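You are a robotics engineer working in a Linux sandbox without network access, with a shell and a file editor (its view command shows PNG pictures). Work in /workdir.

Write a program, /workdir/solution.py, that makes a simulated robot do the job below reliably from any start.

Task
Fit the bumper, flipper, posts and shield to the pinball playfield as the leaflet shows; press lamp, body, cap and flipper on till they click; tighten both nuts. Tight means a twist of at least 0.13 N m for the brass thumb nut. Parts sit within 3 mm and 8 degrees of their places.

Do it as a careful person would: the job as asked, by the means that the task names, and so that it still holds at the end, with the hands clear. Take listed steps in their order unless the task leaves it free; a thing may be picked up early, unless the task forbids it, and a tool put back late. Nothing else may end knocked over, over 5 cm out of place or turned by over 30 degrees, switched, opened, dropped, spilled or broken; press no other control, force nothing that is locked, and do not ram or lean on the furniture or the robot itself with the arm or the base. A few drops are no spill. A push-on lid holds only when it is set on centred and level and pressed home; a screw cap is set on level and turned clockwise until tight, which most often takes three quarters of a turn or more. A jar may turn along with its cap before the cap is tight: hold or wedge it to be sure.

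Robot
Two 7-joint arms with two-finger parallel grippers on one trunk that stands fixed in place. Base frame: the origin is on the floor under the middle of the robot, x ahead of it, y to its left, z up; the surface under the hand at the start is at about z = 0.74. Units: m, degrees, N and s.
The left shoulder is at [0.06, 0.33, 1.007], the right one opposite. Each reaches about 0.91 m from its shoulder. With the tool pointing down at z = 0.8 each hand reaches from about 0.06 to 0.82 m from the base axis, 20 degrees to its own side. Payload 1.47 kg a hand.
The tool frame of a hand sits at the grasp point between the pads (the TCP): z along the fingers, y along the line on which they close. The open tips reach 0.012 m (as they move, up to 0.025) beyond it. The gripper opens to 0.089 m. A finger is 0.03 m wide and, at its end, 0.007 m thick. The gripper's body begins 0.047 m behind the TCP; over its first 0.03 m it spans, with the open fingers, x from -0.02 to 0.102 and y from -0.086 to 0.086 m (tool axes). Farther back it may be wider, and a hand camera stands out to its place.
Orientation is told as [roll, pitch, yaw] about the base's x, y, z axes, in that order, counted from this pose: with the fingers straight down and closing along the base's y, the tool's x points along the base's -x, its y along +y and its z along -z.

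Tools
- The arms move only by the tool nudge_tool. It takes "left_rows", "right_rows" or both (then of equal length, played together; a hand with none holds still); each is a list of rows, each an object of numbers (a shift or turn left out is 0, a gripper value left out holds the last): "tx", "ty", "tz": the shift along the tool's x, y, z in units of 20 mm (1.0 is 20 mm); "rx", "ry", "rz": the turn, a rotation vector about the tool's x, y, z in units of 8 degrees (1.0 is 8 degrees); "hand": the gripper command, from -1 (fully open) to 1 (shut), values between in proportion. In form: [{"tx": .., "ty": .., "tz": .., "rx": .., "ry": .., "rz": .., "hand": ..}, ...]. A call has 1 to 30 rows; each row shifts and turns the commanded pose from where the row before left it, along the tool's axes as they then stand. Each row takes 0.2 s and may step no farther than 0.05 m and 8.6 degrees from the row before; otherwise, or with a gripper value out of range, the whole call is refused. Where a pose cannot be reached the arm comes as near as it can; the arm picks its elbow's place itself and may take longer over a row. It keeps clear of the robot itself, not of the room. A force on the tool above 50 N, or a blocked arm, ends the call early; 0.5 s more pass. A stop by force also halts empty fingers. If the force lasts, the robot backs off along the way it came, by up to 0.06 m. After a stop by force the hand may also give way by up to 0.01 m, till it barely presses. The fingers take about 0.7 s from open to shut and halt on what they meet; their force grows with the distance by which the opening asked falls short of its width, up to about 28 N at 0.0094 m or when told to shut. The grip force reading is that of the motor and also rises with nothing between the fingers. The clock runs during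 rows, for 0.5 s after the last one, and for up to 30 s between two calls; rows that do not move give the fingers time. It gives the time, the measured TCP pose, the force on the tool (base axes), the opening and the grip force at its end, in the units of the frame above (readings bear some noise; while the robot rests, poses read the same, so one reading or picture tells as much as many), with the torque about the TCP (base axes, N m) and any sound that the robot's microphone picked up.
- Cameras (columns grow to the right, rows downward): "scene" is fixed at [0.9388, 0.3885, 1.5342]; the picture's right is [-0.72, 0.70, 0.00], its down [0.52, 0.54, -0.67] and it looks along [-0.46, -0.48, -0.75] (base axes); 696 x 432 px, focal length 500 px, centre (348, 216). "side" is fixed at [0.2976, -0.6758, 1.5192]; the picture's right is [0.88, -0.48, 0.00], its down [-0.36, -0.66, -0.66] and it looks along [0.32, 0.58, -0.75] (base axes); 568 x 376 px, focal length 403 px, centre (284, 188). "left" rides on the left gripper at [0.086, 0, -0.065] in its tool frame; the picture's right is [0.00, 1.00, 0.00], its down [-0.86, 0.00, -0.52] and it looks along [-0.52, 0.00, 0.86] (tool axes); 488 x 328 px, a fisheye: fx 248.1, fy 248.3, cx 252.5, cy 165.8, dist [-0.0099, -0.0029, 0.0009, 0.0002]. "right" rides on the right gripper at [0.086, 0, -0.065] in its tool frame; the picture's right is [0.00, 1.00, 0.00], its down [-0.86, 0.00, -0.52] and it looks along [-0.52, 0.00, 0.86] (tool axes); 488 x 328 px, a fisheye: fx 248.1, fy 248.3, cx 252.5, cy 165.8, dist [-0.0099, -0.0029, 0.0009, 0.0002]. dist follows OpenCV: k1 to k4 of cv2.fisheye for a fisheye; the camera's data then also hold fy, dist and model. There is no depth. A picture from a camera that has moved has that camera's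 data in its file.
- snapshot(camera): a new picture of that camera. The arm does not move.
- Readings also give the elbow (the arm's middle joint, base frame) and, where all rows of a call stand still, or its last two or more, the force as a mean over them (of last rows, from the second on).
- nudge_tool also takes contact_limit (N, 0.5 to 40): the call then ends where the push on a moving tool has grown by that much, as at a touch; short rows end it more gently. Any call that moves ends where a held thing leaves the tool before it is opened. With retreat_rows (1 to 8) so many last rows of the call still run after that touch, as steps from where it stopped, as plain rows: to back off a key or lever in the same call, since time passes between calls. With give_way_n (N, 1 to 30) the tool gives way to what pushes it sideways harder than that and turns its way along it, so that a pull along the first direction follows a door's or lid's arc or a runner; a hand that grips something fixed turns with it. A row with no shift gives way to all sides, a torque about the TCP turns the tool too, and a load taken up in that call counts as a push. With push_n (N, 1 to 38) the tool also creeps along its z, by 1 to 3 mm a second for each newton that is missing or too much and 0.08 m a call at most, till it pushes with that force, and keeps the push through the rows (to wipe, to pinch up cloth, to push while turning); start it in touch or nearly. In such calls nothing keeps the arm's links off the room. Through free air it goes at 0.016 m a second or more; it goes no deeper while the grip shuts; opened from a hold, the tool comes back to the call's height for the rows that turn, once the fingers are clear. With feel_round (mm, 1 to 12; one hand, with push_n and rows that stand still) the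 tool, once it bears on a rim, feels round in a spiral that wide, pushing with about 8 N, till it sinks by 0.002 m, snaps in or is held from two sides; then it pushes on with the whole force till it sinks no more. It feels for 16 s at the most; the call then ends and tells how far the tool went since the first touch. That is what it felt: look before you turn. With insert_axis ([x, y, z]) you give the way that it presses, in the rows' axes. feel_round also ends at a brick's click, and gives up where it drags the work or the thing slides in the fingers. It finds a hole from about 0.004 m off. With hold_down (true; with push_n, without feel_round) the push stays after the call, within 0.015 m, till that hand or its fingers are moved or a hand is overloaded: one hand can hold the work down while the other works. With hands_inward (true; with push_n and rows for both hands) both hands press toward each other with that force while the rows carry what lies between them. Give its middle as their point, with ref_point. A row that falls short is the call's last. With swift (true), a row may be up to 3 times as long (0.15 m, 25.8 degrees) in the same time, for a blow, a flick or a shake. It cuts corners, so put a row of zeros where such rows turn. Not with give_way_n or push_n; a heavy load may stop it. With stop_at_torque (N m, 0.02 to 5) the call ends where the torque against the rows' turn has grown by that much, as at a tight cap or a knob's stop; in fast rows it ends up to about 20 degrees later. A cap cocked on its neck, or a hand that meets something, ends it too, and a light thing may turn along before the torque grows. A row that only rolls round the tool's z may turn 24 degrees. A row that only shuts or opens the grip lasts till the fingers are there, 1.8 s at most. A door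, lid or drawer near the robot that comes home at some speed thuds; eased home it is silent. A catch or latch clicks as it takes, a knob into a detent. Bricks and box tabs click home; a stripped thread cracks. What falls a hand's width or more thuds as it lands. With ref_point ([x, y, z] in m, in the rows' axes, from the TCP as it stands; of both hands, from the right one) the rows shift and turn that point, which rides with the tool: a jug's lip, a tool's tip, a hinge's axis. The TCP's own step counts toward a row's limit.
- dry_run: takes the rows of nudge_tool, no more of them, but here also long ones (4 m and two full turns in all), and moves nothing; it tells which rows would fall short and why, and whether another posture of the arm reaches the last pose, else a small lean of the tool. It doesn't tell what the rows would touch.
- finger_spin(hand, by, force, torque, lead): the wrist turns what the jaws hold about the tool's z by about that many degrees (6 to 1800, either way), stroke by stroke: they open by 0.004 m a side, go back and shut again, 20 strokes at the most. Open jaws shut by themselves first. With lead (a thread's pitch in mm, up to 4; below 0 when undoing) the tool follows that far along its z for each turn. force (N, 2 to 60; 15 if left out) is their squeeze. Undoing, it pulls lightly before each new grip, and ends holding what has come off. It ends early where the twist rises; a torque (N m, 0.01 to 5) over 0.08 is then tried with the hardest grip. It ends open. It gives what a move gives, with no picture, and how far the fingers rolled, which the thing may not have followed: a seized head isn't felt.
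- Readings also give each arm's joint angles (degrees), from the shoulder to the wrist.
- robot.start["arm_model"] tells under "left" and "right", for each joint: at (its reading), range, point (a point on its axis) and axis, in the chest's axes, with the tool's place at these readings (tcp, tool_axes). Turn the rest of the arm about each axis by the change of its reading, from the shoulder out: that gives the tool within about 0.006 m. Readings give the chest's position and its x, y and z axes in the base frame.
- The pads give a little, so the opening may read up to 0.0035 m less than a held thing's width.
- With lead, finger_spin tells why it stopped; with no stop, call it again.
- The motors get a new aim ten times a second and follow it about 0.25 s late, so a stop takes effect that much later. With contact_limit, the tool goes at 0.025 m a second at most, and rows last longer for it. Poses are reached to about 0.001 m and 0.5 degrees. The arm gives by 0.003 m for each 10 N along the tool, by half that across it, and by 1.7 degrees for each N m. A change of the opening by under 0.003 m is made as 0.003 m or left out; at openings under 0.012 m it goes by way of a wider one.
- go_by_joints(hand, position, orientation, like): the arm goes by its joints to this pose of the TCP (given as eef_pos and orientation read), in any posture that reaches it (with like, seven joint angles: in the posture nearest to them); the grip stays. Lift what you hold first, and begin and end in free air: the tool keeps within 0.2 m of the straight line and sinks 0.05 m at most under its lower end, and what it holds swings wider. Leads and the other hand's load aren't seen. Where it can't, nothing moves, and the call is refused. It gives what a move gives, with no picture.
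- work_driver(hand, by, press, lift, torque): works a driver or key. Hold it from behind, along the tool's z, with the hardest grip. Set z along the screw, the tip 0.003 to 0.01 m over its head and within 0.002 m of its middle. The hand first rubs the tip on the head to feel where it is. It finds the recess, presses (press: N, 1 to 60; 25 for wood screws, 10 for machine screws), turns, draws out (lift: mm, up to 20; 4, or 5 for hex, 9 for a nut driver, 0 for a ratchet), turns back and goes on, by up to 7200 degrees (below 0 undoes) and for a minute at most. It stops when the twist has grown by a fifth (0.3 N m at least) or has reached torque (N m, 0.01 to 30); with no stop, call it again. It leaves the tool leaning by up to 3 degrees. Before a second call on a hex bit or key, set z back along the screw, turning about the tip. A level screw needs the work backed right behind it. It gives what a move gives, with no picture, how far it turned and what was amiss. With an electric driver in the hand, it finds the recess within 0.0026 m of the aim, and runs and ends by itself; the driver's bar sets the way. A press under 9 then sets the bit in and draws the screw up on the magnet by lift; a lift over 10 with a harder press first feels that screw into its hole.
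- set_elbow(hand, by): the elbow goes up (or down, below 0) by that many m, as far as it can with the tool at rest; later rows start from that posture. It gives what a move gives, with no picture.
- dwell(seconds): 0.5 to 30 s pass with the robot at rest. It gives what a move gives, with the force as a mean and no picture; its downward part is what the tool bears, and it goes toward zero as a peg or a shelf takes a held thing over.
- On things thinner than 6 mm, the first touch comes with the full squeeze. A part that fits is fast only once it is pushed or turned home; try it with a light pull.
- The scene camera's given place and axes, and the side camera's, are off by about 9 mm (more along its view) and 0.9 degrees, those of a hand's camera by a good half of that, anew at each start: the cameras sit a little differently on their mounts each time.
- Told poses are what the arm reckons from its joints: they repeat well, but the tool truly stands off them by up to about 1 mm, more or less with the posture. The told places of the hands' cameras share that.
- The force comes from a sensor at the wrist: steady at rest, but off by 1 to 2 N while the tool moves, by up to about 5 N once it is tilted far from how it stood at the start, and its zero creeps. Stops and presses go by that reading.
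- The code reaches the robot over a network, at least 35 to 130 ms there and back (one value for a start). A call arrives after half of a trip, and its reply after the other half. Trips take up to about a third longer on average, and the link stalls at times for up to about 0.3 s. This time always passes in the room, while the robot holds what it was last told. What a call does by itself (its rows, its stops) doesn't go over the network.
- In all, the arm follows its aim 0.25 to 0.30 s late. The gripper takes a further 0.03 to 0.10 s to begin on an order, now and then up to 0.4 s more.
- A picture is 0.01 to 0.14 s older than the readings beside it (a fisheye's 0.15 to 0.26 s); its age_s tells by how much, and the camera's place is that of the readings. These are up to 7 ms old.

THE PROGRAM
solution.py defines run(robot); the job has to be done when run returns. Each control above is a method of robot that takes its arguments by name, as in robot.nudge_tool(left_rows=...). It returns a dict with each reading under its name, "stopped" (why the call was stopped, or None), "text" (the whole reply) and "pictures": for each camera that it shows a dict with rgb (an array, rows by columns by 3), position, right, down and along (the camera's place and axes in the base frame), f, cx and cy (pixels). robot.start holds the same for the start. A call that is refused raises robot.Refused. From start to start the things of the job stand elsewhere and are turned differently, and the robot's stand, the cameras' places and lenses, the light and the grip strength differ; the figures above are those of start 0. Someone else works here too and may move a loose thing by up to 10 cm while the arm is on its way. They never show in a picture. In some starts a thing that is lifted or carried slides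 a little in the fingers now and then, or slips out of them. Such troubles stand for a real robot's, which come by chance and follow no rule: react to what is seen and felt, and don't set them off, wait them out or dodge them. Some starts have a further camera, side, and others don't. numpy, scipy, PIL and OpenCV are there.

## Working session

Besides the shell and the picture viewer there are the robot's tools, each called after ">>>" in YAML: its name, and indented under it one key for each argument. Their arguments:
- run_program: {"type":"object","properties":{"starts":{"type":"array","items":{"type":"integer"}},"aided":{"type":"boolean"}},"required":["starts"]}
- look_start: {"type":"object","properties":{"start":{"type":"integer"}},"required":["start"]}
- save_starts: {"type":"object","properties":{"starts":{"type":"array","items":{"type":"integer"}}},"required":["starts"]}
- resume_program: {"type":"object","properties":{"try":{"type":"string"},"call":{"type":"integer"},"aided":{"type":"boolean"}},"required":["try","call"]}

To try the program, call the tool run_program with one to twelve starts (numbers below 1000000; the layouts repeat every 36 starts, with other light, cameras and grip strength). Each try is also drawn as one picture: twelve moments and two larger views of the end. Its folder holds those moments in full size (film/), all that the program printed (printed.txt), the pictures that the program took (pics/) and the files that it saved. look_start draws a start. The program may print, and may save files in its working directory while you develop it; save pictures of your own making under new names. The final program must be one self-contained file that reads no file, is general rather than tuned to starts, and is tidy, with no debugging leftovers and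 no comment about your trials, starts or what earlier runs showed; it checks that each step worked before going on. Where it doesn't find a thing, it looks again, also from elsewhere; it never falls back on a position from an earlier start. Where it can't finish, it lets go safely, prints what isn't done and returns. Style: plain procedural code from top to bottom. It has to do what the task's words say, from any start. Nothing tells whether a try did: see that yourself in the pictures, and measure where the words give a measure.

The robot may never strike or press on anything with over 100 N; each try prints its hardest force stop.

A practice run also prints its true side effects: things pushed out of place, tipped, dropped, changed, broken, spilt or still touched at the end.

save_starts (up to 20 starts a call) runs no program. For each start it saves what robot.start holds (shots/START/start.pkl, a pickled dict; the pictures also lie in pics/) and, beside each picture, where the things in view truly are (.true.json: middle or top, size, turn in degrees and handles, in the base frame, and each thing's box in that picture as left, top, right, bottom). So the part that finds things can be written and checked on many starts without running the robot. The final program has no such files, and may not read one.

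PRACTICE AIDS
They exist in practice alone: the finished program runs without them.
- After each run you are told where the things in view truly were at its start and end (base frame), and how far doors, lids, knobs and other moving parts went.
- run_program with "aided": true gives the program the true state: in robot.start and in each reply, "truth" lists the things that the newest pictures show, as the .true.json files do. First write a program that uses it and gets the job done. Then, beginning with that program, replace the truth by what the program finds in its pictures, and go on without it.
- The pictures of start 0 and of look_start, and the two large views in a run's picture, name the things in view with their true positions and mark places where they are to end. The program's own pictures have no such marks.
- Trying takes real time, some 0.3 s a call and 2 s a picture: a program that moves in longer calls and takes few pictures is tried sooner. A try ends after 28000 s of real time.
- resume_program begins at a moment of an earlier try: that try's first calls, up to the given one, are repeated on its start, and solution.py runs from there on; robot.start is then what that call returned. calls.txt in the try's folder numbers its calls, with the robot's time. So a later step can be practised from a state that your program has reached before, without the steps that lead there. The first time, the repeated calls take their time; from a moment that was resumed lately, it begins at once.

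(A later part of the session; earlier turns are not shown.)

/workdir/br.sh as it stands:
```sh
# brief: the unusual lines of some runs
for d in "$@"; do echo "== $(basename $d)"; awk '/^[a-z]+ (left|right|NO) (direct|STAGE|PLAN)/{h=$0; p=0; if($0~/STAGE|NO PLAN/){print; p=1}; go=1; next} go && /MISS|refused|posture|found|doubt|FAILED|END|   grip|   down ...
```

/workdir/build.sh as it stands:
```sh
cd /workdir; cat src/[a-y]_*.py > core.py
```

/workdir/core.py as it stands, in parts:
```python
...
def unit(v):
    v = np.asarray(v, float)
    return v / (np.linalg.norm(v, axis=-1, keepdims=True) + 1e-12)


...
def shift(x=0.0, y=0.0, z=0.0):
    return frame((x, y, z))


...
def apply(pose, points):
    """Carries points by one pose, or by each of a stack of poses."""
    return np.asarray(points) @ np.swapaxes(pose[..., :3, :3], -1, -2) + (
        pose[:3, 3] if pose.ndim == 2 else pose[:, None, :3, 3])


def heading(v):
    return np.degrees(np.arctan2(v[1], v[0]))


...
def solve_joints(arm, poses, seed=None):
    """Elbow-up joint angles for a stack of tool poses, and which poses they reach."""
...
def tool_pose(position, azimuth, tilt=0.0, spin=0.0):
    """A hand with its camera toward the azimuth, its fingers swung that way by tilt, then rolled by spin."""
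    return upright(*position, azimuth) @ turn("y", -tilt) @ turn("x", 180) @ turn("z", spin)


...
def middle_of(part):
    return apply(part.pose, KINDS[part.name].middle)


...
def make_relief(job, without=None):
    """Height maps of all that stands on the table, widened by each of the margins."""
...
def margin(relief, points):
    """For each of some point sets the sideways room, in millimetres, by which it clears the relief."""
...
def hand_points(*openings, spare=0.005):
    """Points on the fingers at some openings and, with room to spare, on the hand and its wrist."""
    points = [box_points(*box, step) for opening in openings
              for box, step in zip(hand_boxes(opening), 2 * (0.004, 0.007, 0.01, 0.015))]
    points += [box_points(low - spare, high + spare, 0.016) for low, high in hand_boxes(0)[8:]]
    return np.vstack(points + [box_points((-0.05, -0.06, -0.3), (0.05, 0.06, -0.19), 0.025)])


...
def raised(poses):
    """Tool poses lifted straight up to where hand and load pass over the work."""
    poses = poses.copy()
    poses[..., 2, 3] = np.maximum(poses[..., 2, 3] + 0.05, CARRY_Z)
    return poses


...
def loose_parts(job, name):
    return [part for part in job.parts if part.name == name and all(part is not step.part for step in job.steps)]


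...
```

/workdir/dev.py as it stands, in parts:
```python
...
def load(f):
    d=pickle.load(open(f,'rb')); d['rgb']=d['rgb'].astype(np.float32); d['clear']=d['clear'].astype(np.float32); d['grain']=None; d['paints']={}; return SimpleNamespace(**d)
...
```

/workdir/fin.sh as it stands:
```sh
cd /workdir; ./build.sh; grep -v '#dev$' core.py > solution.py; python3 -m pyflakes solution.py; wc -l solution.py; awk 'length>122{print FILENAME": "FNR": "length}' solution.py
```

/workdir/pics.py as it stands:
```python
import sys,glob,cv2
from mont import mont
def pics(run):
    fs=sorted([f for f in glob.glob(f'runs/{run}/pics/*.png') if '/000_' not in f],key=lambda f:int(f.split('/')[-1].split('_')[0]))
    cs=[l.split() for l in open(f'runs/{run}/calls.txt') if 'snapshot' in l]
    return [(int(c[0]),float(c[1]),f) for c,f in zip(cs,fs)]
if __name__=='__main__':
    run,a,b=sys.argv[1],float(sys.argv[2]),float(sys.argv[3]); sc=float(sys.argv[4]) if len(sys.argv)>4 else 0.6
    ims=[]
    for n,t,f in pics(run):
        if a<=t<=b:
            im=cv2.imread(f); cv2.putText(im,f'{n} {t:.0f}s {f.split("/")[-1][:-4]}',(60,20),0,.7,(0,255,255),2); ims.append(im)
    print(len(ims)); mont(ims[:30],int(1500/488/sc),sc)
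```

>>> run_program:
  starts: [221,222,223,224,225,226,227,228,229,230,231,232]
  aided: true

```text
start 221: the program ran to its end; ended at 979 s after 645 calls; force stops 0; side effects: none; picture: runs/029_start221/film.png
truly, at the start (base frame, m): pinball playfield piece middle [0.598, -0.087, 0.775], turned -104.0 degrees; skirt spring middle [0.471, -0.003, 0.744], turned 86.0 degrees; yellow bumper skirt middle [0.583, 0.168, 0.748], turned 78.0 degrees; kicker ring middle [0.672, 0.15, 0.753], turned -158.0 degrees; green star post middle [0.508, 0.081, 0.752], turned 61.0 degrees; green star post middle [0.393, -0.19, 0.752], turned 4.0 degrees; green star post middle [0.364, -0.303, 0.752], turned 40.0 degrees; orange slingshot shield middle [0.533, -0.327, 0.759], turned -107.0 degrees; orange bumper lamp middle [0.511, 0.14, 0.746], turned 58.0 degrees; white bumper body middle [0.497, 0.271, 0.755], turned 114.0 degrees; red bumper cap middle [0.745, -0.094, 0.75], turned -175.0 degrees; flipper bat middle [0.418, -0.109, 0.751], turned 151.0 degrees; brass thumb nut middle [0.451, -0.231, 0.746], turned -77.0 degrees; brass thumb nut middle [0.614, -0.383, 0.746], turned 9.0 degrees; round oak rest middle [0.537, -0.335, 0.749], turned -107.0 degrees; drilled oak block middle [0.753, 0.148, 0.749], turned -104.0 degrees
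truly, at the end (base frame, m): pinball playfield piece middle [0.596, -0.088, 0.775], turned -105.0 degrees; yellow bumper skirt middle [0.633, -0.023, 0.785], turned 63.0 degrees; kicker ring middle [0.632, -0.023, 0.782], turned 75.0 degrees; green star post middle [0.637, -0.159, 0.786], turned 75.0 degrees; green star post middle [0.587, -0.191, 0.786], turned -10.0 degrees; green star post middle [0.628, -0.208, 0.786], turned 55.0 degrees; orange slingshot shield middle [0.614, -0.179, 0.799], turned -105.0 degrees; orange bumper lamp middle [0.633, -0.023, 0.812], turned 76.0 degrees; white bumper body middle [0.633, -0.023, 0.811], turned 99.0 degrees; red bumper cap middle [0.633, -0.023, 0.83], turned -161.0 degrees; flipper bat middle [0.535, -0.14, 0.787], turned -105.0 degrees; brass thumb nut middle [0.629, -0.208, 0.807], turned -126.0 degrees; brass thumb nut middle [0.587, -0.191, 0.807], turned 6.0 degrees
All parts are fitted.

start 222: the program ran to its end; ended at 961 s after 615 calls; force stops 0; side effects: none; picture: runs/029_start222/film.png
truly, at the start (base frame, m): pinball playfield piece middle [0.621, -0.053, 0.775], turned -84.0 degrees; skirt spring middle [0.461, 0.023, 0.744], turned 88.0 degrees; yellow bumper skirt middle [0.461, 0.153, 0.748], turned -90.0 degrees; kicker ring middle [0.643, 0.185, 0.753], turned -98.0 degrees; green star post middle [0.49, -0.014, 0.752], turned 92.0 degrees; green star post middle [0.477, -0.281, 0.752], turned 93.0 degrees; green star post middle [0.817, -0.204, 0.752], turned 61.0 degrees; orange slingshot shield middle [0.764, -0.28, 0.759], turned -115.0 degrees; orange bumper lamp middle [0.767, 0.073, 0.746], turned -139.0 degrees; white bumper body middle [0.538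, 0.186, 0.755], turned 159.0 degrees; red bumper cap middle [0.584, 0.287, 0.75], turned 114.0 degrees; flipper bat middle [0.555, -0.266, 0.751], turned -37.0 degrees; brass thumb nut middle [0.642, -0.285, 0.746], turned 156.0 degrees; brass thumb nut middle [0.805, -0.373, 0.746], turned -19.0 degrees
truly, at the end (base frame, m): pinball playfield piece middle [0.62, -0.055, 0.775], turned -84.0 degrees; yellow bumper skirt middle [0.633, 0.018, 0.785], turned -99.0 degrees; kicker ring middle [0.634, 0.019, 0.782], turned 96.0 degrees; green star post middle [0.648, -0.155, 0.786], turned 128.0 degrees; green star post middle [0.683, -0.107, 0.786], turned 113.0 degrees; green star post middle [0.693, -0.157, 0.786], turned 82.0 degrees; orange slingshot shield middle [0.668, -0.134, 0.799], turned -84.0 degrees; orange bumper lamp middle [0.632, 0.019, 0.812], turned 127.0 degrees; white bumper body middle [0.632, 0.019, 0.811], turned 150.0 degrees; red bumper cap middle [0.632, 0.019, 0.83], turned 90.0 degrees; flipper bat middle [0.58, -0.125, 0.787], turned -83.0 degrees; brass thumb nut middle [0.648, -0.155, 0.807], turned 158.0 degrees; brass thumb nut middle [0.692, -0.156, 0.807], turned -33.0 degrees; red player middle [0.518, 0.59, 0.75], turned -89.0 degrees
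All parts are fitted.

start 223: the program ran to its end; ended at 899 s after 601 calls; force stops 0; side effects: none; picture: runs/029_start223/film.png
truly, at the start (base frame, m): pinball playfield piece middle [0.672, -0.077, 0.775], turned -93.0 degrees; skirt spring middle [0.588, 0.121, 0.744], turned 80.0 degrees; yellow bumper skirt middle [0.703, 0.3, 0.748], turned 134.0 degrees; kicker ring middle [0.669, 0.148, 0.753], turned -57.0 degrees; green star post middle [0.532, 0.017, 0.752], turned -109.0 degrees; green star post middle [0.781, -0.07, 0.752], turned -88.0 degrees; green star post middle [0.666, -0.342, 0.752], turned -149.0 degrees; orange slingshot shield middle [0.74, -0.293, 0.759], turned -95.0 degrees; orange bumper lamp middle [0.675, 0.228, 0.746], turned 78.0 degrees; white bumper body middle [0.558, 0.208, 0.755], turned -77.0 degrees; red bumper cap middle [0.81, -0.011, 0.75], turned 173.0 degrees; flipper bat middle [0.517, -0.067, 0.751], turned 35.0 degrees; brass thumb nut middle [0.813, -0.324, 0.746], turned -87.0 degrees; brass thumb nut middle [0.602, -0.301, 0.746], turned 128.0 degrees; round oak rest middle [0.745, -0.3, 0.749], turned -95.0 degrees; drilled oak block middle [0.78, 0.183, 0.749], turned -93.0 degrees
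truly, at the end (base frame, m): pinball playfield piece middle [0.671, -0.078, 0.775], turned -93.0 degrees; skirt spring middle [0.695, -0.008, 0.778], turned 77.0 degrees; yellow bumper skirt middle [0.695, -0.007, 0.785], turned 100.0 degrees; kicker ring middle [0.697, -0.008, 0.782], turned 87.0 degrees; green star post middle [0.725, -0.14, 0.786], turned -127.0 degrees; green star post middle [0.727, -0.19, 0.786], turned -77.0 degrees; green star post middle [0.683, -0.181, 0.786], turned -137.0 degrees; orange slingshot shield middle [0.705, -0.164, 0.799], turned -94.0 degrees; orange bumper lamp middle [0.695, -0.008, 0.812], turned 84.0 degrees; white bumper body middle [0.695, -0.008, 0.811], turned -96.0 degrees; red bumper cap middle [0.695, -0.008, 0.83], turned -160.0 degrees; flipper bat middle [0.621, -0.141, 0.787], turned -93.0 degrees; brass thumb nut middle [0.727, -0.19, 0.807], turned -94.0 degrees; brass thumb nut middle [0.683, -0.181, 0.807], turned 120.0 degrees
All parts are fitted.

start 224: the program ran to its end; ended at 1088 s after 681 calls; force stops 0; side effects: none; picture: runs/029_start224/film.png
truly, at the start (base frame, m): pinball playfield piece middle [0.621, -0.129, 0.775], turned -103.0 degrees; skirt spring middle [0.48, -0.069, 0.744], turned 9.0 degrees; yellow bumper skirt middle [0.647, 0.058, 0.748], turned -74.0 degrees; kicker ring middle [0.9, 0.09, 0.753], turned -166.0 degrees; green star post middle [0.488, -0.352, 0.752], turned -41.0 degrees; green star post middle [0.748, -0.298, 0.752], turned -16.0 degrees; green star post middle [0.484, -0.233, 0.752], turned -127.0 degrees; orange slingshot shield middle [0.622, -0.344, 0.759], turned -129.0 degrees; orange bumper lamp middle [0.758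, -0.17, 0.746], turned 162.0 degrees; white bumper body middle [0.625, 0.153, 0.755], turned -134.0 degrees; red bumper cap middle [0.697, 0.257, 0.75], turned 109.0 degrees; flipper bat middle [0.433, -0.455, 0.751], turned 137.0 degrees; brass thumb nut middle [0.447, -0.357, 0.746], turned -2.0 degrees; brass thumb nut middle [0.61, -0.438, 0.746], turned 124.0 degrees; round oak rest middle [0.623, -0.353, 0.749], turned -129.0 degrees; drilled oak block middle [0.772, 0.109, 0.749], turned -103.0 degrees
truly, at the end (base frame, m): pinball playfield piece middle [0.62, -0.129, 0.775], turned -103.0 degrees; skirt spring middle [0.657, -0.063, 0.778], turned -4.0 degrees; yellow bumper skirt middle [0.656, -0.063, 0.785], turned -117.0 degrees; kicker ring middle [0.657, -0.063, 0.782], turned 77.0 degrees; green star post middle [0.664, -0.199, 0.786], turned -25.0 degrees; green star post middle [0.656, -0.248, 0.786], turned -164.0 degrees; green star post middle [0.614, -0.232, 0.786], turned -110.0 degrees; orange slingshot shield middle [0.64, -0.219, 0.799], turned -103.0 degrees; orange bumper lamp middle [0.656, -0.063, 0.812], turned 62.0 degrees; white bumper body middle [0.656, -0.063, 0.811], turned -39.0 degrees; red bumper cap middle [0.656, -0.063, 0.83], turned 66.0 degrees; flipper bat middle [0.56, -0.182, 0.787], turned -102.0 degrees; brass thumb nut middle [0.656, -0.248, 0.807], turned -32.0 degrees; brass thumb nut middle [0.615, -0.232, 0.807], turned 107.0 degrees
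All parts are fitted.

start 225: the program ran to its end; ended at 1846 s after 947 calls; force stops 0; side effects: none; picture: runs/029_start225/film.png
truly, at the start (base frame, m): pinball playfield piece middle [0.653, 0.053, 0.775], turned -7.0 degrees; skirt spring middle [0.415, 0.408, 0.744], turned -17.0 degrees; yellow bumper skirt middle [0.588, 0.233, 0.748], turned 86.0 degrees; kicker ring middle [0.702, 0.307, 0.758], turned 11.0 degrees; green star post middle [0.486, -0.219, 0.752], turned -24.0 degrees; green star post middle [0.585, -0.221, 0.752], turned 177.0 degrees; green star post middle [0.484, 0.019, 0.752], turned 91.0 degrees; orange slingshot shield middle [0.773, -0.133, 0.759], turned -87.0 degrees; orange bumper lamp middle [0.534, 0.362, 0.746], turned 145.0 degrees; white bumper body middle [0.504, 0.207, 0.755], turned 180.0 degrees; red bumper cap middle [0.51, 0.444, 0.75], turned 57.0 degrees; flipper bat middle [0.563, -0.134, 0.751], turned -103.0 degrees; brass thumb nut middle [0.625, -0.141, 0.746], turned -66.0 degrees; brass thumb nut middle [0.662, -0.222, 0.746], turned -112.0 degrees; round oak rest middle [0.779, -0.139, 0.749], turned -87.0 degrees; drilled oak block middle [0.703, 0.335, 0.749], turned -83.0 degrees
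truly, at the end (base frame, m): pinball playfield piece middle [0.653, 0.052, 0.775], turned -7.0 degrees; skirt spring middle [0.584, 0.08, 0.778], turned -55.0 degrees; yellow bumper skirt middle [0.585, 0.08, 0.785], turned 79.0 degrees; kicker ring middle [0.585, 0.079, 0.782], turned -7.0 degrees; green star post middle [0.718, 0.104, 0.786], turned -1.0 degrees; green star post middle [0.757, 0.058, 0.786], turned -158.0 degrees; green star post middle [0.768, 0.101, 0.786], turned 65.0 degrees; orange slingshot shield middle [0.74, 0.082, 0.799], turned -7.0 degrees; orange bumper lamp middle [0.584, 0.08, 0.813], turned -68.0 degrees; white bumper body middle [0.584, 0.08, 0.811], turned 172.0 degrees; red bumper cap middle [0.584, 0.08, 0.83], turned 20.0 degrees; flipper bat middle [0.713, -0.001, 0.787], turned -7.0 degrees; brass thumb nut middle [0.757, 0.058, 0.807], turned -72.0 degrees; brass thumb nut middle [0.768, 0.101, 0.807], turned -160.0 degrees; red player middle [0.483, 0.717, 0.75], turned -88.0 degrees
The shield slipped out of the fingers.
All parts are fitted.

start 226: the program ran to its end; ended at 938 s after 631 calls; force stops 0; side effects: none; picture: runs/029_start226/film.png
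truly, at the start (base frame, m): pinball playfield piece middle [0.632, 0.075, 0.775], turned -103.0 degrees; skirt spring middle [0.677, 0.372, 0.744], turned 91.0 degrees; yellow bumper skirt middle [0.439, 0.137, 0.748], turned -60.0 degrees; kicker ring middle [0.73, 0.281, 0.759], turned 106.0 degrees; green star post middle [0.573, -0.299, 0.752], turned -61.0 degrees; green star post middle [0.483, -0.006, 0.752], turned 87.0 degrees; green star post middle [0.643, -0.271, 0.752], turned -33.0 degrees; orange slingshot shield middle [0.623, -0.184, 0.759], turned -81.0 degrees; orange bumper lamp middle [0.447, 0.398, 0.746], turned -103.0 degrees; white bumper body middle [0.489, 0.32, 0.755], turned 109.0 degrees; red bumper cap middle [0.535, 0.399, 0.75], turned -105.0 degrees; flipper bat middle [0.493, -0.193, 0.751], turned 77.0 degrees; brass thumb nut middle [0.472, -0.257, 0.746], turned 55.0 degrees; brass thumb nut middle [0.423, -0.074, 0.746], turned 26.0 degrees; round oak rest middle [0.629, -0.189, 0.749], turned -81.0 degrees
truly, at the end (base frame, m): pinball playfield piece middle [0.63, 0.075, 0.775], turned -104.0 degrees; skirt spring middle [0.666, 0.14, 0.778], turned 77.0 degrees; yellow bumper skirt middle [0.667, 0.14, 0.785], turned -43.0 degrees; kicker ring middle [0.667, 0.14, 0.782], turned 76.0 degrees; green star post middle [0.664, -0.045, 0.786], turned -29.0 degrees; green star post middle [0.673, 0.004, 0.786], turned 103.0 degrees; green star post middle [0.623, -0.029, 0.786], turned -2.0 degrees; orange slingshot shield middle [0.649, -0.016, 0.799], turned -104.0 degrees; orange bumper lamp middle [0.667, 0.14, 0.812], turned -88.0 degrees; white bumper body middle [0.667, 0.14, 0.811], turned 95.0 degrees; red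 bumper cap middle [0.667, 0.14, 0.83], turned -134.0 degrees; flipper bat middle [0.57, 0.022, 0.787], turned -104.0 degrees; brass thumb nut middle [0.665, -0.045, 0.807], turned 6.0 degrees; brass thumb nut middle [0.624, -0.029, 0.807], turned 25.0 degrees
All parts are fitted.

start 227: the program ran to its end; ended at 1472 s after 1070 calls; force stops 0; side effects: none; picture: runs/029_start227/film.png
truly, at the start (base frame, m): pinball playfield piece middle [0.612, 0.112, 0.775], turned 6.0 degrees; skirt spring middle [0.421, 0.124, 0.744], turned 56.0 degrees; yellow bumper skirt middle [0.423, 0.021, 0.748], turned 102.0 degrees; kicker ring middle [0.678, 0.379, 0.758], turned 37.0 degrees; green star post middle [0.758, -0.011, 0.752], turned 165.0 degrees; green star post middle [0.518, -0.057, 0.752], turned 120.0 degrees; green star post middle [0.924, -0.273, 0.752], turned 29.0 degrees; orange slingshot shield middle [0.668, -0.065, 0.759], turned -56.0 degrees; orange bumper lamp middle [0.76, 0.306, 0.746], turned -100.0 degrees; white bumper body middle [0.468, 0.366, 0.755], turned 160.0 degrees; red bumper cap middle [0.496, 0.279, 0.75], turned 89.0 degrees; flipper bat middle [0.443, -0.172, 0.751], turned -60.0 degrees; brass thumb nut middle [0.69, -0.242, 0.746], turned -70.0 degrees; brass thumb nut middle [0.804, -0.244, 0.746], turned -123.0 degrees
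truly, at the end (base frame, m): pinball playfield piece middle [0.613, 0.112, 0.775], turned 6.0 degrees; skirt spring middle [0.539, 0.125, 0.778], turned 48.0 degrees; yellow bumper skirt middle [0.539, 0.125, 0.785], turned 93.0 degrees; kicker ring middle [0.54, 0.123, 0.782], turned 6.0 degrees; green star post middle [0.712, 0.14, 0.786], turned -174.0 degrees; green star post middle [0.664, 0.176, 0.786], turned 159.0 degrees; green star post middle [0.995, -0.238, 0.752], turned 29.0 degrees; orange slingshot shield middle [0.691, 0.161, 0.799], turned 6.0 degrees; orange bumper lamp middle [0.539, 0.125, 0.812], turned 11.0 degrees; white bumper body middle [0.539, 0.125, 0.811], turned 136.0 degrees; red bumper cap middle [0.539, 0.125, 0.83], turned 65.0 degrees; flipper bat middle [0.683, 0.073, 0.787], turned 6.0 degrees; brass thumb nut middle [0.714, 0.185, 0.807], turned -176.0 degrees; brass thumb nut middle [0.712, 0.141, 0.807], turned -123.0 degrees; red player middle [0.457, 0.67, 0.75], turned -88.0 degrees; cracked player middle [0.542, 0.553, 0.75], turned -88.0 degrees
Not done: post

start 228: the program ran to its end; ended at 1058 s after 647 calls; force stops 0; side effects: none; picture: runs/029_start228/film.png
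truly, at the start (base frame, m): pinball playfield piece middle [0.65, -0.058, 0.775], turned -102.0 degrees; skirt spring middle [0.523, 0.011, 0.744], turned 155.0 degrees; yellow bumper skirt middle [0.626, 0.329, 0.748], turned -8.0 degrees; kicker ring middle [0.551, 0.136, 0.753], turned 107.0 degrees; green star post middle [0.463, -0.09, 0.752], turned 72.0 degrees; green star post middle [0.536, -0.323, 0.752], turned 140.0 degrees; green star post middle [0.458, -0.162, 0.752], turned -24.0 degrees; orange slingshot shield middle [0.666, -0.262, 0.759], turned -104.0 degrees; orange bumper lamp middle [0.795, -0.041, 0.746], turned -53.0 degrees; white bumper body middle [0.644, 0.211, 0.755], turned 138.0 degrees; red bumper cap middle [0.753, 0.307, 0.75], turned -27.0 degrees; flipper bat middle [0.845, -0.429, 0.751], turned -148.0 degrees; brass thumb nut middle [0.704, -0.349, 0.746], turned -150.0 degrees; brass thumb nut middle [0.756, -0.209, 0.746], turned 46.0 degrees; round oak rest middle [0.67, -0.27, 0.749], turned -104.0 degrees
truly, at the end (base frame, m): pinball playfield piece middle [0.648, -0.059, 0.775], turned -103.0 degrees; skirt spring middle [0.684, 0.007, 0.778], turned 157.0 degrees; yellow bumper skirt middle [0.684, 0.007, 0.785], turned -36.0 degrees; kicker ring middle [0.684, 0.007, 0.782], turned 78.0 degrees; green star post middle [0.643, -0.162, 0.786], turned 60.0 degrees; green star post middle [0.692, -0.128, 0.786], turned 157.0 degrees; green star post middle [0.685, -0.178, 0.786], turned -37.0 degrees; orange slingshot shield middle [0.669, -0.149, 0.799], turned -103.0 degrees; orange bumper lamp middle [0.684, 0.007, 0.812], turned -23.0 degrees; white bumper body middle [0.684, 0.007, 0.811], turned -176.0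 degrees; red bumper cap middle [0.684, 0.007, 0.83], turned -40.0 degrees; flipper bat middle [0.589, -0.113, 0.787], turned -102.0 degrees; brass thumb nut middle [0.644, -0.162, 0.807], turned -123.0 degrees; brass thumb nut middle [0.685, -0.178, 0.807], turned 28.0 degrees
All parts are fitted.

start 229: the program ran to its end; ended at 1114 s after 725 calls; force stops 1, the hardest at 50 N; side effects: none; picture: runs/029_start229/film.png
truly, at the start (base frame, m): pinball playfield piece middle [0.675, -0.056, 0.775], turned -96.0 degrees; skirt spring middle [0.515, 0.204, 0.744], turned 136.0 degrees; yellow bumper skirt middle [0.528, -0.016, 0.748], turned -40.0 degrees; kicker ring middle [0.566, 0.169, 0.753], turned -99.0 degrees; green star post middle [0.732, -0.434, 0.752], turned -36.0 degrees; green star post middle [0.635, -0.381, 0.752], turned -41.0 degrees; green star post middle [0.543, -0.102, 0.752], turned 170.0 degrees; orange slingshot shield middle [0.601, -0.251, 0.759], turned -98.0 degrees; orange bumper lamp middle [0.818, -0.071, 0.746], turned 117.0 degrees; white bumper body middle [0.675, 0.235, 0.755], turned 129.0 degrees; red bumper cap middle [0.745, 0.322, 0.75], turned -108.0 degrees; flipper bat middle [0.475, -0.22, 0.751], turned -43.0 degrees; brass thumb nut middle [0.831, -0.38, 0.746], turned 173.0 degrees; brass thumb nut middle [0.658, -0.301, 0.746], turned 96.0 degrees; round oak rest middle [0.606, -0.258, 0.749], turned -98.0 degrees
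truly, at the end (base frame, m): pinball playfield piece middle [0.674, -0.056, 0.775], turned -97.0 degrees; yellow bumper skirt middle [0.703, 0.013, 0.785], turned -32.0 degrees; kicker ring middle [0.704, 0.013, 0.782], turned 83.0 degrees; green star post middle [0.725, -0.121, 0.786], turned 2.0 degrees; green star post middle [0.679, -0.159, 0.786], turned -33.0 degrees; green star post middle [0.722, -0.171, 0.786], turned 177.0 degrees; orange slingshot shield middle [0.704, -0.143, 0.799], turned -97.0 degrees; orange bumper lamp middle [0.703, 0.013, 0.812], turned 33.0 degrees; white bumper body middle [0.703, 0.013, 0.811], turned 121.0 degrees; red bumper cap middle [0.703, 0.013, 0.83], turned -130.0 degrees; flipper bat middle [0.62, -0.116, 0.787], turned -95.0 degrees; brass thumb nut middle [0.723, -0.171, 0.807], turned 146.0 degrees; brass thumb nut middle [0.68, -0.16, 0.807], turned 41.0 degrees
All parts are fitted.

start 230: the program ran to its end; ended at 1044 s after 638 calls; force stops 0; side effects: none; picture: runs/029_start230/film.png
truly, at the start (base frame, m): pinball playfield piece middle [0.632, -0.111, 0.775], turned -102.0 degrees; skirt spring middle [0.519, 0.029, 0.744], turned 149.0 degrees; yellow bumper skirt middle [0.663, 0.176, 0.748], turned -69.0 degrees; kicker ring middle [0.759, 0.09, 0.759], turned 161.0 degrees; green star post middle [0.759, -0.218, 0.752], turned -25.0 degrees; green star post middle [0.531, -0.494, 0.752], turned 167.0 degrees; green star post middle [0.45, -0.328, 0.752], turned -136.0 degrees; orange slingshot shield middle [0.678, -0.386, 0.759], turned -87.0 degrees; orange bumper lamp middle [0.6, 0.254, 0.746], turned 171.0 degrees; white bumper body middle [0.494,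 -0.033, 0.755], turned -36.0 degrees; red bumper cap middle [0.59, 0.092, 0.75], turned -153.0 degrees; flipper bat middle [0.477, -0.2, 0.751], turned -85.0 degrees; brass thumb nut middle [0.612, -0.373, 0.746], turned -79.0 degrees; brass thumb nut middle [0.578, -0.282, 0.746], turned -109.0 degrees; round oak rest middle [0.685, -0.392, 0.749], turned -87.0 degrees; drilled oak block middle [0.754, 0.105, 0.749], turned -85.0 degrees
truly, at the end (base frame, m): pinball playfield piece middle [0.631, -0.111, 0.775], turned -102.0 degrees; skirt spring middle [0.665, -0.045, 0.778], turned 80.0 degrees; yellow bumper skirt middle [0.665, -0.044, 0.785], turned -81.0 degrees; kicker ring middle [0.663, -0.045, 0.782], turned 78.0 degrees; green star post middle [0.67, -0.23, 0.786], turned -67.0 degrees; green star post middle [0.676, -0.18, 0.786], turned -160.0 degrees; green star post middle [0.627, -0.215, 0.786], turned -118.0 degrees; orange slingshot shield middle [0.653, -0.201, 0.799], turned -102.0 degrees; orange bumper lamp middle [0.665, -0.045, 0.812], turned 72.0 degrees; white bumper body middle [0.665, -0.045, 0.811], turned -50.0 degrees; red bumper cap middle [0.665, -0.045, 0.83], turned -163.0 degrees; flipper bat middle [0.572, -0.166, 0.787], turned -101.0 degrees; brass thumb nut middle [0.627, -0.215, 0.807], turned -83.0 degrees; brass thumb nut middle [0.669, -0.229, 0.807], turned 139.0 degrees
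All parts are fitted.

start 231: the program ran to its end; ended at 925 s after 610 calls; force stops 0; side effects: none; picture: runs/029_start231/film.png
truly, at the start (base frame, m): pinball playfield piece middle [0.636, 0.003, 0.775], turned -92.0 degrees; skirt spring middle [0.686, 0.193, 0.744], turned 58.0 degrees; yellow bumper skirt middle [0.492, 0.259, 0.748], turned -151.0 degrees; kicker ring middle [0.622, 0.405, 0.753], turned 132.0 degrees; green star post middle [0.797, -0.256, 0.752], turned 71.0 degrees; green star post middle [0.758, -0.202, 0.752], turned -59.0 degrees; green star post middle [0.587, -0.212, 0.752], turned 67.0 degrees; orange slingshot shield middle [0.657, -0.232, 0.759], turned -125.0 degrees; orange bumper lamp middle [0.701, 0.372, 0.746], turned 40.0 degrees; white bumper body middle [0.653, 0.271, 0.755], turned -119.0 degrees; red bumper cap middle [0.502, 0.161, 0.75], turned 163.0 degrees; flipper bat middle [0.442, -0.008, 0.751], turned -19.0 degrees; brass thumb nut middle [0.901, -0.301, 0.746], turned -100.0 degrees; brass thumb nut middle [0.515, -0.227, 0.746], turned 110.0 degrees
truly, at the end (base frame, m): pinball playfield piece middle [0.634, 0.003, 0.775], turned -92.0 degrees; skirt spring middle [0.657, 0.074, 0.778], turned 41.0 degrees; yellow bumper skirt middle [0.657, 0.074, 0.785], turned -152.0 degrees; kicker ring middle [0.655, 0.074, 0.782], turned 88.0 degrees; green star post middle [0.692, -0.107, 0.786], turned 85.0 degrees; green star post middle [0.649, -0.1, 0.786], turned -47.0 degrees; green star post middle [0.691, -0.057, 0.786], turned 125.0 degrees; orange slingshot shield middle [0.671, -0.082, 0.799], turned -92.0 degrees; orange bumper lamp middle [0.657, 0.074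, 0.812], turned 73.0 degrees; white bumper body middle [0.657, 0.074, 0.811], turned 150.0 degrees; red bumper cap middle [0.657, 0.074, 0.83], turned 161.0 degrees; flipper bat middle [0.586, -0.061, 0.787], turned -92.0 degrees; brass thumb nut middle [0.693, -0.107, 0.807], turned -151.0 degrees; brass thumb nut middle [0.649, -0.1, 0.807], turned 75.0 degrees
All parts are fitted.

start 232: the program ran to its end; ended at 1475 s after 875 calls; force stops 0; side effects: none; picture: runs/029_start232/film.png
truly, at the start (base frame, m): pinball playfield piece middle [0.629, 0.06, 0.775], turned -2.0 degrees; skirt spring middle [0.589, 0.267, 0.744], turned 89.0 degrees; yellow bumper skirt middle [0.456, 0.287, 0.748], turned -93.0 degrees; kicker ring middle [0.77, 0.414, 0.753], turned 130.0 degrees; green star post middle [0.575, -0.147, 0.752], turned 155.0 degrees; green star post middle [0.654, -0.148, 0.752], turned -110.0 degrees; green star post middle [0.442, -0.021, 0.752], turned 141.0 degrees; orange slingshot shield middle [0.805, -0.097, 0.759], turned -60.0 degrees; orange bumper lamp middle [0.414, 0.464, 0.746], turned -113.0 degrees; white bumper body middle [0.566, 0.381, 0.755], turned -169.0 degrees; red bumper cap middle [0.519, 0.218, 0.75], turned -158.0 degrees; flipper bat middle [0.855, -0.214, 0.751], turned 163.0 degrees; brass thumb nut middle [0.708, -0.231, 0.746], turned 58.0 degrees; brass thumb nut middle [0.736, -0.148, 0.746], turned 167.0 degrees; drilled oak block middle [0.648, 0.38, 0.749], turned -76.0 degrees; cracked player middle [0.453, 0.581, 0.75], turned -76.0 degrees
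truly, at the end (base frame, m): pinball playfield piece middle [0.629, 0.059, 0.775], turned -2.0 degrees; yellow bumper skirt middle [0.558, 0.081, 0.785], turned -124.0 degrees; kicker ring middle [0.558, 0.082, 0.782], turned -2.0 degrees; green star post middle [0.732, 0.074, 0.786], turned -178.0 degrees; green star post middle [0.739, 0.117, 0.786], turned -82.0 degrees; green star post middle [0.689, 0.115, 0.786], turned 154.0 degrees; orange slingshot shield middle [0.714, 0.096, 0.799], turned -2.0 degrees; white bumper body middle [0.558, 0.082, 0.811], turned -124.0 degrees; red bumper cap middle [0.558, 0.082, 0.83], turned -145.0 degrees; flipper bat middle [0.693, 0.011, 0.787], turned -1.0 degrees; brass thumb nut middle [0.739, 0.117, 0.807], turned -51.0 degrees; brass thumb nut middle [0.732, 0.073, 0.807], turned 116.0 degrees; red player middle [0.347, 0.678, 0.75], turned -76.0 degrees; cracked player middle [0.453, 0.581, 0.75], turned -76.0 degrees; red player middle [0.424, 0.697, 0.75], turned -76.0 degrees; red player middle [0.511, 0.678, 0.75], turned -76.0 degrees
All parts are fitted.
```

```bash
cd /workdir; sh fin.sh 2>/dev/null; N=16 sh br.sh runs/029_start227 runs/029_start229; N=26 sh br.sh runs/029_start225; grep -B8 -A6 '!!' runs/029_start229/log.txt | grep -v "stroke" | grep -B8 -A6 -E "50|force" | cut -c1-140 | head -30
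```

```text
2167 solution.py
== 029_start227
lamp left STAGE c6.4 w13/27 az79 t10 > az-90 t10 tilt 90>90 t 224.8 n 149
 found lamp 0.63 [0.598 -0.148 0.746] 90 true [-0.2 -0.4 0.7] tilt 90
lamp right direct c5.6 w13/27 az91 t64 > az-39 t-26 tilt 90>0 t 295.7 n 185
 top [-72.4 20.1 51.5] F [-0.3 -0.3 0.7] op 0.0 T
body left direct c1.4 w48/62 az-0 t-0 > az-24 t0 tilt 0>0 t 357.7 n 230
 top [-71.6 19.9 53.4] F [0.2 0. 0.4] op 0.036 T
 !! 274 ['stopped in row 6 (left hand): the held thing left the tool
post right direct c5.2 w15/29 az-0 t45 > az6 t45 tilt 0>0 t 547.3 n 372
 MISS False 0.0287
 found post 0.61 [0.995 -0.237 0.755] 0 true [0.5 -1.1 -0.] tilt 0
post NO PLAN t 578.8 n 397
 found post 0.39 [0.995 -0.237 0.755] 0 true [0.3 -0.6 0.] tilt 0
post NO PLAN t 615.9 n 428
 found post 0.38 [0.995 -0.237 0.755] 0 true [0.1 -0.7 -0.] tilt 0
post NO PLAN t 645.1 n 456
 found post 0.37 [0.995 -0.237 0.755] 0 true [0. -0.6 -0.] tilt 0
== 029_start229
lamp right STAGE rough c2.7 w26/40 az30 t29 > az90 t29 tilt 90>90 t 249.9 n 151
 found lamp 0.5 [0.519 0.196 0.746] 90 true [-1.4 -0.4 0.1] tilt 90
lamp left direct c5.9 w13/27 az-0 t0 > az83 t90 tilt 90>0 t 307.1 n 184
 top [-66.3 33.8 54.9] F [0.5 -0.6 0.9] op 0.0 T
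body left direct c1.6 w48/62 az-15 t10 > az-21 t10 tilt 0>0 t 375.0 n 233
 top [-66.1 33.3 56.8] F [0.4 -0.5 1.3] op 0.0367 T
 top [-73. 34.7 56.5] F [0.5 -0.5 1.3] op 0.0367 T
 !! 288 ['stopped in row 4 (left hand): the force on the tool passed its limit at 50 N (the readings are from after the ']
 top [-60.2 29.2 56.8] F [0.4 -0.2 1.4] op 0.036 T
 top [-80.2 31.9 56.5] F [0.4 -0.3 1.3] op 0.0364 T
 top [-85.4 25.9 56.4] F [0.1 0.2 1.5] op 0.036 T
 !! 336 ['stopped in row 8 (right hand): the held thing left the tool
cap left direct c2.5 w56/70 az0 t10 > az-22 t10 tilt 0>0 t 521.5 n 337
 top [-66.1 33.6 70.8] F [0.5 -0.5 0.8] op 0.0 T
flipper right direct c1.7 w24/38 az-13 t-0 > az-66 t-0 tilt 0>0 t 584.9 n 384
 top [88.1 -33.4 24.5] F [-0.3 0.2 1.] op 0.0 T
== 029_start225
lamp left direct c5.2 w13/27 az144 t64 > az-67 t-26 tilt 90>0 t 234.0 n 149
 !! 174 ['heard: pop']
body left direct c1.3 w48/62 az-15 t0 > az-22 t0 tilt 0>0 t 274.5 n 179
 top [-71.6 20.7 52.3] F [-0.1 0.5 1.2] op 0.0368 T
 !! 222 ['stopped in row 8 (left hand): the held thing left the tool
cap left direct c1.3 w56/70 az15 t-0 > az-22 t-0 tilt 0>0 t 328.6 n 223
 top [-71.9 19.9 65.8] F [0.2 0.3 1.] op 0.0 T
shield right direct c7.4 w68/82 az-5 t36 > az75 t36 tilt 0>0 t 511.3 n 361
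 feel [87. 49.1 29.3] F [0.4 0.2 1.5] op 0.0672 
 feel [84.7 48.4 27.6] F [2.1 4.9 5.3] op 0.0672 
 MISS True 0.0672
 !! 399 ['heard: thud', 'stopped (right hand): the held thing left the tool
 doubt shield 0.55 [0.752 -0.175 0.74] 180
 doubt shield 0.29 [0.747 -0.167 0.758] 180
 found shield 0.65 [0.751 -0.174 0.74] 180 true [-0.1 -0.1 -3.3] tilt 174
shield right STAGE c19.6 w68/82 az34 t57 > az-56 t-55 tilt 180>68 t 628.0 n 416
 found shield 0.65 [0.563 -0.105 0.743] 0 true [0.4 0.3 -0.6] tilt 0
shield left direct c5.1 w63/77 az-103 t20 > az-2 t20 tilt 0>0 t 699.5 n 442
 grip [-72.2 -166.7 -34.3] F [-1.4 0.1 8.] op 0.0
 !! 453 ['stopped in row 3 (left hand): the held thing left the tool
 MISS False 0.0
 found shield 0.64 [0.589 -0.112 0.743] 0 true [0.1 0.5 -0.5] tilt 0
shield right STAGE c2.2 w68/82 az-22 t0 > az37 t-0 tilt 0>0 t 752.7 n 462
 grip [-44.7 -169.3 -34.4] F [0.7 -1.4 9.2] op 0.0
 !! 473 ['stopped in row 3 (right hand): the held thing left the tool
 MISS False 0.0
   board 344 0.97 [-0.1  0.1  0.2  0.   0.  -0. ]
   top [-73.   34.7  56.5] F [ 0.5 -0.5  1.3] op 0.0367 ['touch']
   push [-73.2  34.4  56.3] F [ 1.  -1.   5.7] op 0.0367 []
   push [-73.2  34.4  56.1] F [ 1.7 -1.3  9.1] op 0.0367 []
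   push [-72.9  34.2  55.8] F [ 0.5 -1.3 13.4] op 0.0371 []
   push [-70.9  34.5  53.4] F [ 2.9 -2.8 13.8] op 0.0391 []
   push [-72.4  33.9  49.9] F [ 1.5 -4.6 13. ] op 0.0408 []
   pressed 12 False
   !! 288 ['stopped in row 4 (left hand): the force on the tool passed its limit at 50 N (the readings are from after the ']
   eased [-72.7  33.   49.7] F [ 0.2 -0.6  2.8] op 0.0367 ['stopped in row 4 (left hand): the force on the tool passed its limit at 50 N (th
   board 378 0.94 [-0.1 -0.2 -0.1  0.   0.1 -0.1]
   top [-60.2  29.2  56.8] F [ 0.4 -0.2  1.4] op 0.036 ['touch']
   push [-60.6  28.2  56.6] F [ 1.6 -1.3  4.3] op 0.036 []
   push [-60.5  28.4  56.2] F [-0.1  0.   9.9] op 0.036 []
   push [-60.1  28.7  56. ] F [-1.   0.6 13.9] op 0.0364 []
--
```

```bash
cd /workdir && f(){ sed -E "s/ +/ /g; s/\['touch'\]/T/g; s/ \[\]//; s/\[ /[/g; s/ \]/]/g" | cut -c1-${1:-120}; }; grep -A14 "^lamp" runs/029_start225/log.txt | f; echo; grep -l "pop" runs/*/log.txt; grep -h "heard" runs/02[2-9]*/log.txt | grep -o "heard: [a-z ,]*" | sort | uniq -c; grep -A24 "^shield right direct c7.4" runs/029_start225/log.txt | f
```

```text
lamp left direct c5.2 w13/27 az144 t64 > az-67 t-26 tilt 90>0 t 234.0 n 149
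 resight 0.66 [-0.3 -0. 0.7 -0. 1.4 0.]
 board 289 0.84 [-0.1 -0.4 0.4 -0. 0.1 0.]
 inhand 0.58 [-0.3 0.2 -0. -0.1 0.1 -0.] true [0.1 0.3 -0.2] tilt 0
 touch [-72.3 20. 27.5] F [0.5 0.1 0.2] op 0.0127 T
 push [-72.2 20.2 26.2] F [0.4 -0.4 3.2] op 0.0127
 push [-72.2 20.2 26.1] F [0.6 0.5 7.7] op 0.0127
 push [-72.2 20.3 26.] F [1.4 -0.9 11.2] op 0.0127
 push [-72.1 20.3 25.9] F [-0.1 -0.1 15.7] op 0.0127
 push [-72.1 20.2 25.1] F [-2.4 2.2 20.3] op 0.0127 ['heard: snap']
 pressed 20 True
 !! 174 ['heard: pop']
 eased [-72.4 20.4 27.] F [1.1 0.2 0.1] op 0.0127 ['heard: pop']
 board 296 0.89 [-0.2 -0.5 -0. -0. 0.1 -0.]
 seated 0.35 true [-0.1 -0.2 1.5] tilt 0

runs/029_start225/log.txt
      2 heard: pop
    234 heard: snap
      7 heard: thud
      1 heard: thud, thud, thud
shield right direct c7.4 w68/82 az-5 t36 > az75 t36 tilt 0>0 t 511.3 n 361
 resight 0.84 [0.1 -0.2 0.1 -0. -0. 0.]
 board 107 0.93 [0.4 -0.5 -0.3 -0. -0. 0.]
 inhand 0.85 [-0.1 -0. 0.5 0.8 0.4 -0.] true [-0.8 0.4 0.3] tilt 0
 touch [89.5 45.9 35.6] F [-0.9 -0.6 0.8] op 0.0672 T
 shove [89.5 45.7 35.4] F [-2.5 -1.3 6.2] op 0.0672
 feel [87. 49.1 29.3] F [0.4 0.2 1.5] op 0.0672 ['the right tool went since the first touch: [-0.0024, 0.0041, -0.006]',
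 touch [87.5 49.9 28.9] F [-0.4 -0.2 1.2] op 0.0672 T
 shove [87.2 49.6 29.] F [-0.5 0.3 5.8] op 0.0672
 feel [84.7 48.4 27.6] F [2.1 4.9 5.3] op 0.0672 ['the right tool went since the first touch: [-0.0031, -0.0003, -0.0015
 touch [86.4 48.6 27.8] F [-0.6 -0.2 0.9] op 0.0672 T
 board 106 0.94 [0. -1.4 -0.2 -0. -0. 0.6]
 inhand 0.3 [0.3 0. -0.2 0.3 -0.9 -1.1] true [3. 1.5 3.] tilt 15
 MISS True 0.0672
 !! 399 ['heard: thud', 'stopped (right hand): the held thing left the tool; the commanded pose is now the measured one'
 set down [145.9 -118.7 129.9] F [0. -0.2 -0.1] op 0.0
 doubt shield 0.55 [0.752 -0.175 0.74] 180
 doubt shield 0.29 [0.747 -0.167 0.758] 180
 found shield 0.65 [0.751 -0.174 0.74] 180 true [-0.1 -0.1 -3.3] tilt 174
shield right STAGE c19.6 w68/82 az34 t57 > az-56 t-55 tilt 180>68 t 628.0 n 416
 resight 0.79 [-0.4 -0.5 -0.1 0. 0. -0.]
 set down [-120.7 -154.6 21.4] F [-0.3 0.2 0.1] op 0.0687
 found shield 0.65 [0.563 -0.105 0.743] 0 true [0.4 0.3 -0.6] tilt 0
shield left direct c5.1 w63/77 az-103 t20 > az-2 t20 tilt 0>0 t 699.5 n 442
 resight 0.46 [-0.4 -0.3 0. -0. 0. 0.]
```

```bash
cd /workdir && cat > t76.py <<'EOF'
from replay import *
job=SimpleNamespace(**pickle.load(open('runs/029_start227/mid_397.pk','rb'))); step=next(s for s in job.steps if not s.done)
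b=loose_parts(job,'post')[0]; arm=job.arms['right']; rel=make_relief(job,b); c=middle_of(b); az=heading(c-arm.shoulder)
print(c,arm.shoulder,[l[:2,3] for l in job.leaflets])
for tilt in (51,57,64,68,72,76,80):
    ds=np.arange(-0.08,0.05,0.002)
    T=np.array([tool_pose(c+d*unit((c-arm.shoulder)*(1,1,0))+(0,0,0.012),az,tilt)@shift(z=-0.02) for d in ds])
    q,ok=solve_joints(arm,T); q2,ok2=solve_joints(arm,raised(T)); i=np.flatnonzero(ok).max()
    print(tilt,ds[i].round(3),ds[np.flatnonzero(ok2).max()].round(3),q[i].round(),np.linalg.norm(T[i,:3,3]-0.25*T[i,:3,2]-arm.shoulder).round(3),margin(rel,apply(T[[40]],hand_points(0.015,0.022,spare=0.001))),(apply(T[40],hand_points(0.022,spare=0.001))[:,2].min()-0.74).round(4))
print(arm.limits.T)
EOF
python3 t76.py
```

```text
[ 0.995 -0.237  0.755] [ 0.06  -0.33   1.007] [array([0.774, 0.608]), array([0.8  , 0.058])]
51 -0.048 -0.036 [ 6. 92. -0. 23.  0. 15. -0.] 0.685 [20] 0.0122
57 -0.046 -0.026 [ 6. 90.  0. 30.  0.  3. -0.] 0.673 [20] 0.0117
64 -0.046 -0.018 [ 6. 96.  0. 24. -0. -5. -0.] 0.662 [20] 0.0113
68 -0.05 -0.018 [  6.  96.   0.  27.  -0. -12.  -0.] 0.654 [20] 0.0112
72 -0.056 -0.018 [  6.  97.   0.  29.  -0. -18.  -0.] 0.646 [20] 0.004
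76 -0.064 -0.02 [  6.  99.   0.  30.  -0. -25.  -0.] 0.638 [0] -0.0039
80 -0.072 -0.024 [  6. 104.   0.  23.  -0. -27.   0.] 0.631 [0] -0.0116
[[-175. -116. -175.   -3. -175.  -95. -175.]
 [ 175.  118.  175.  181.  175.  178.  175.]]
```

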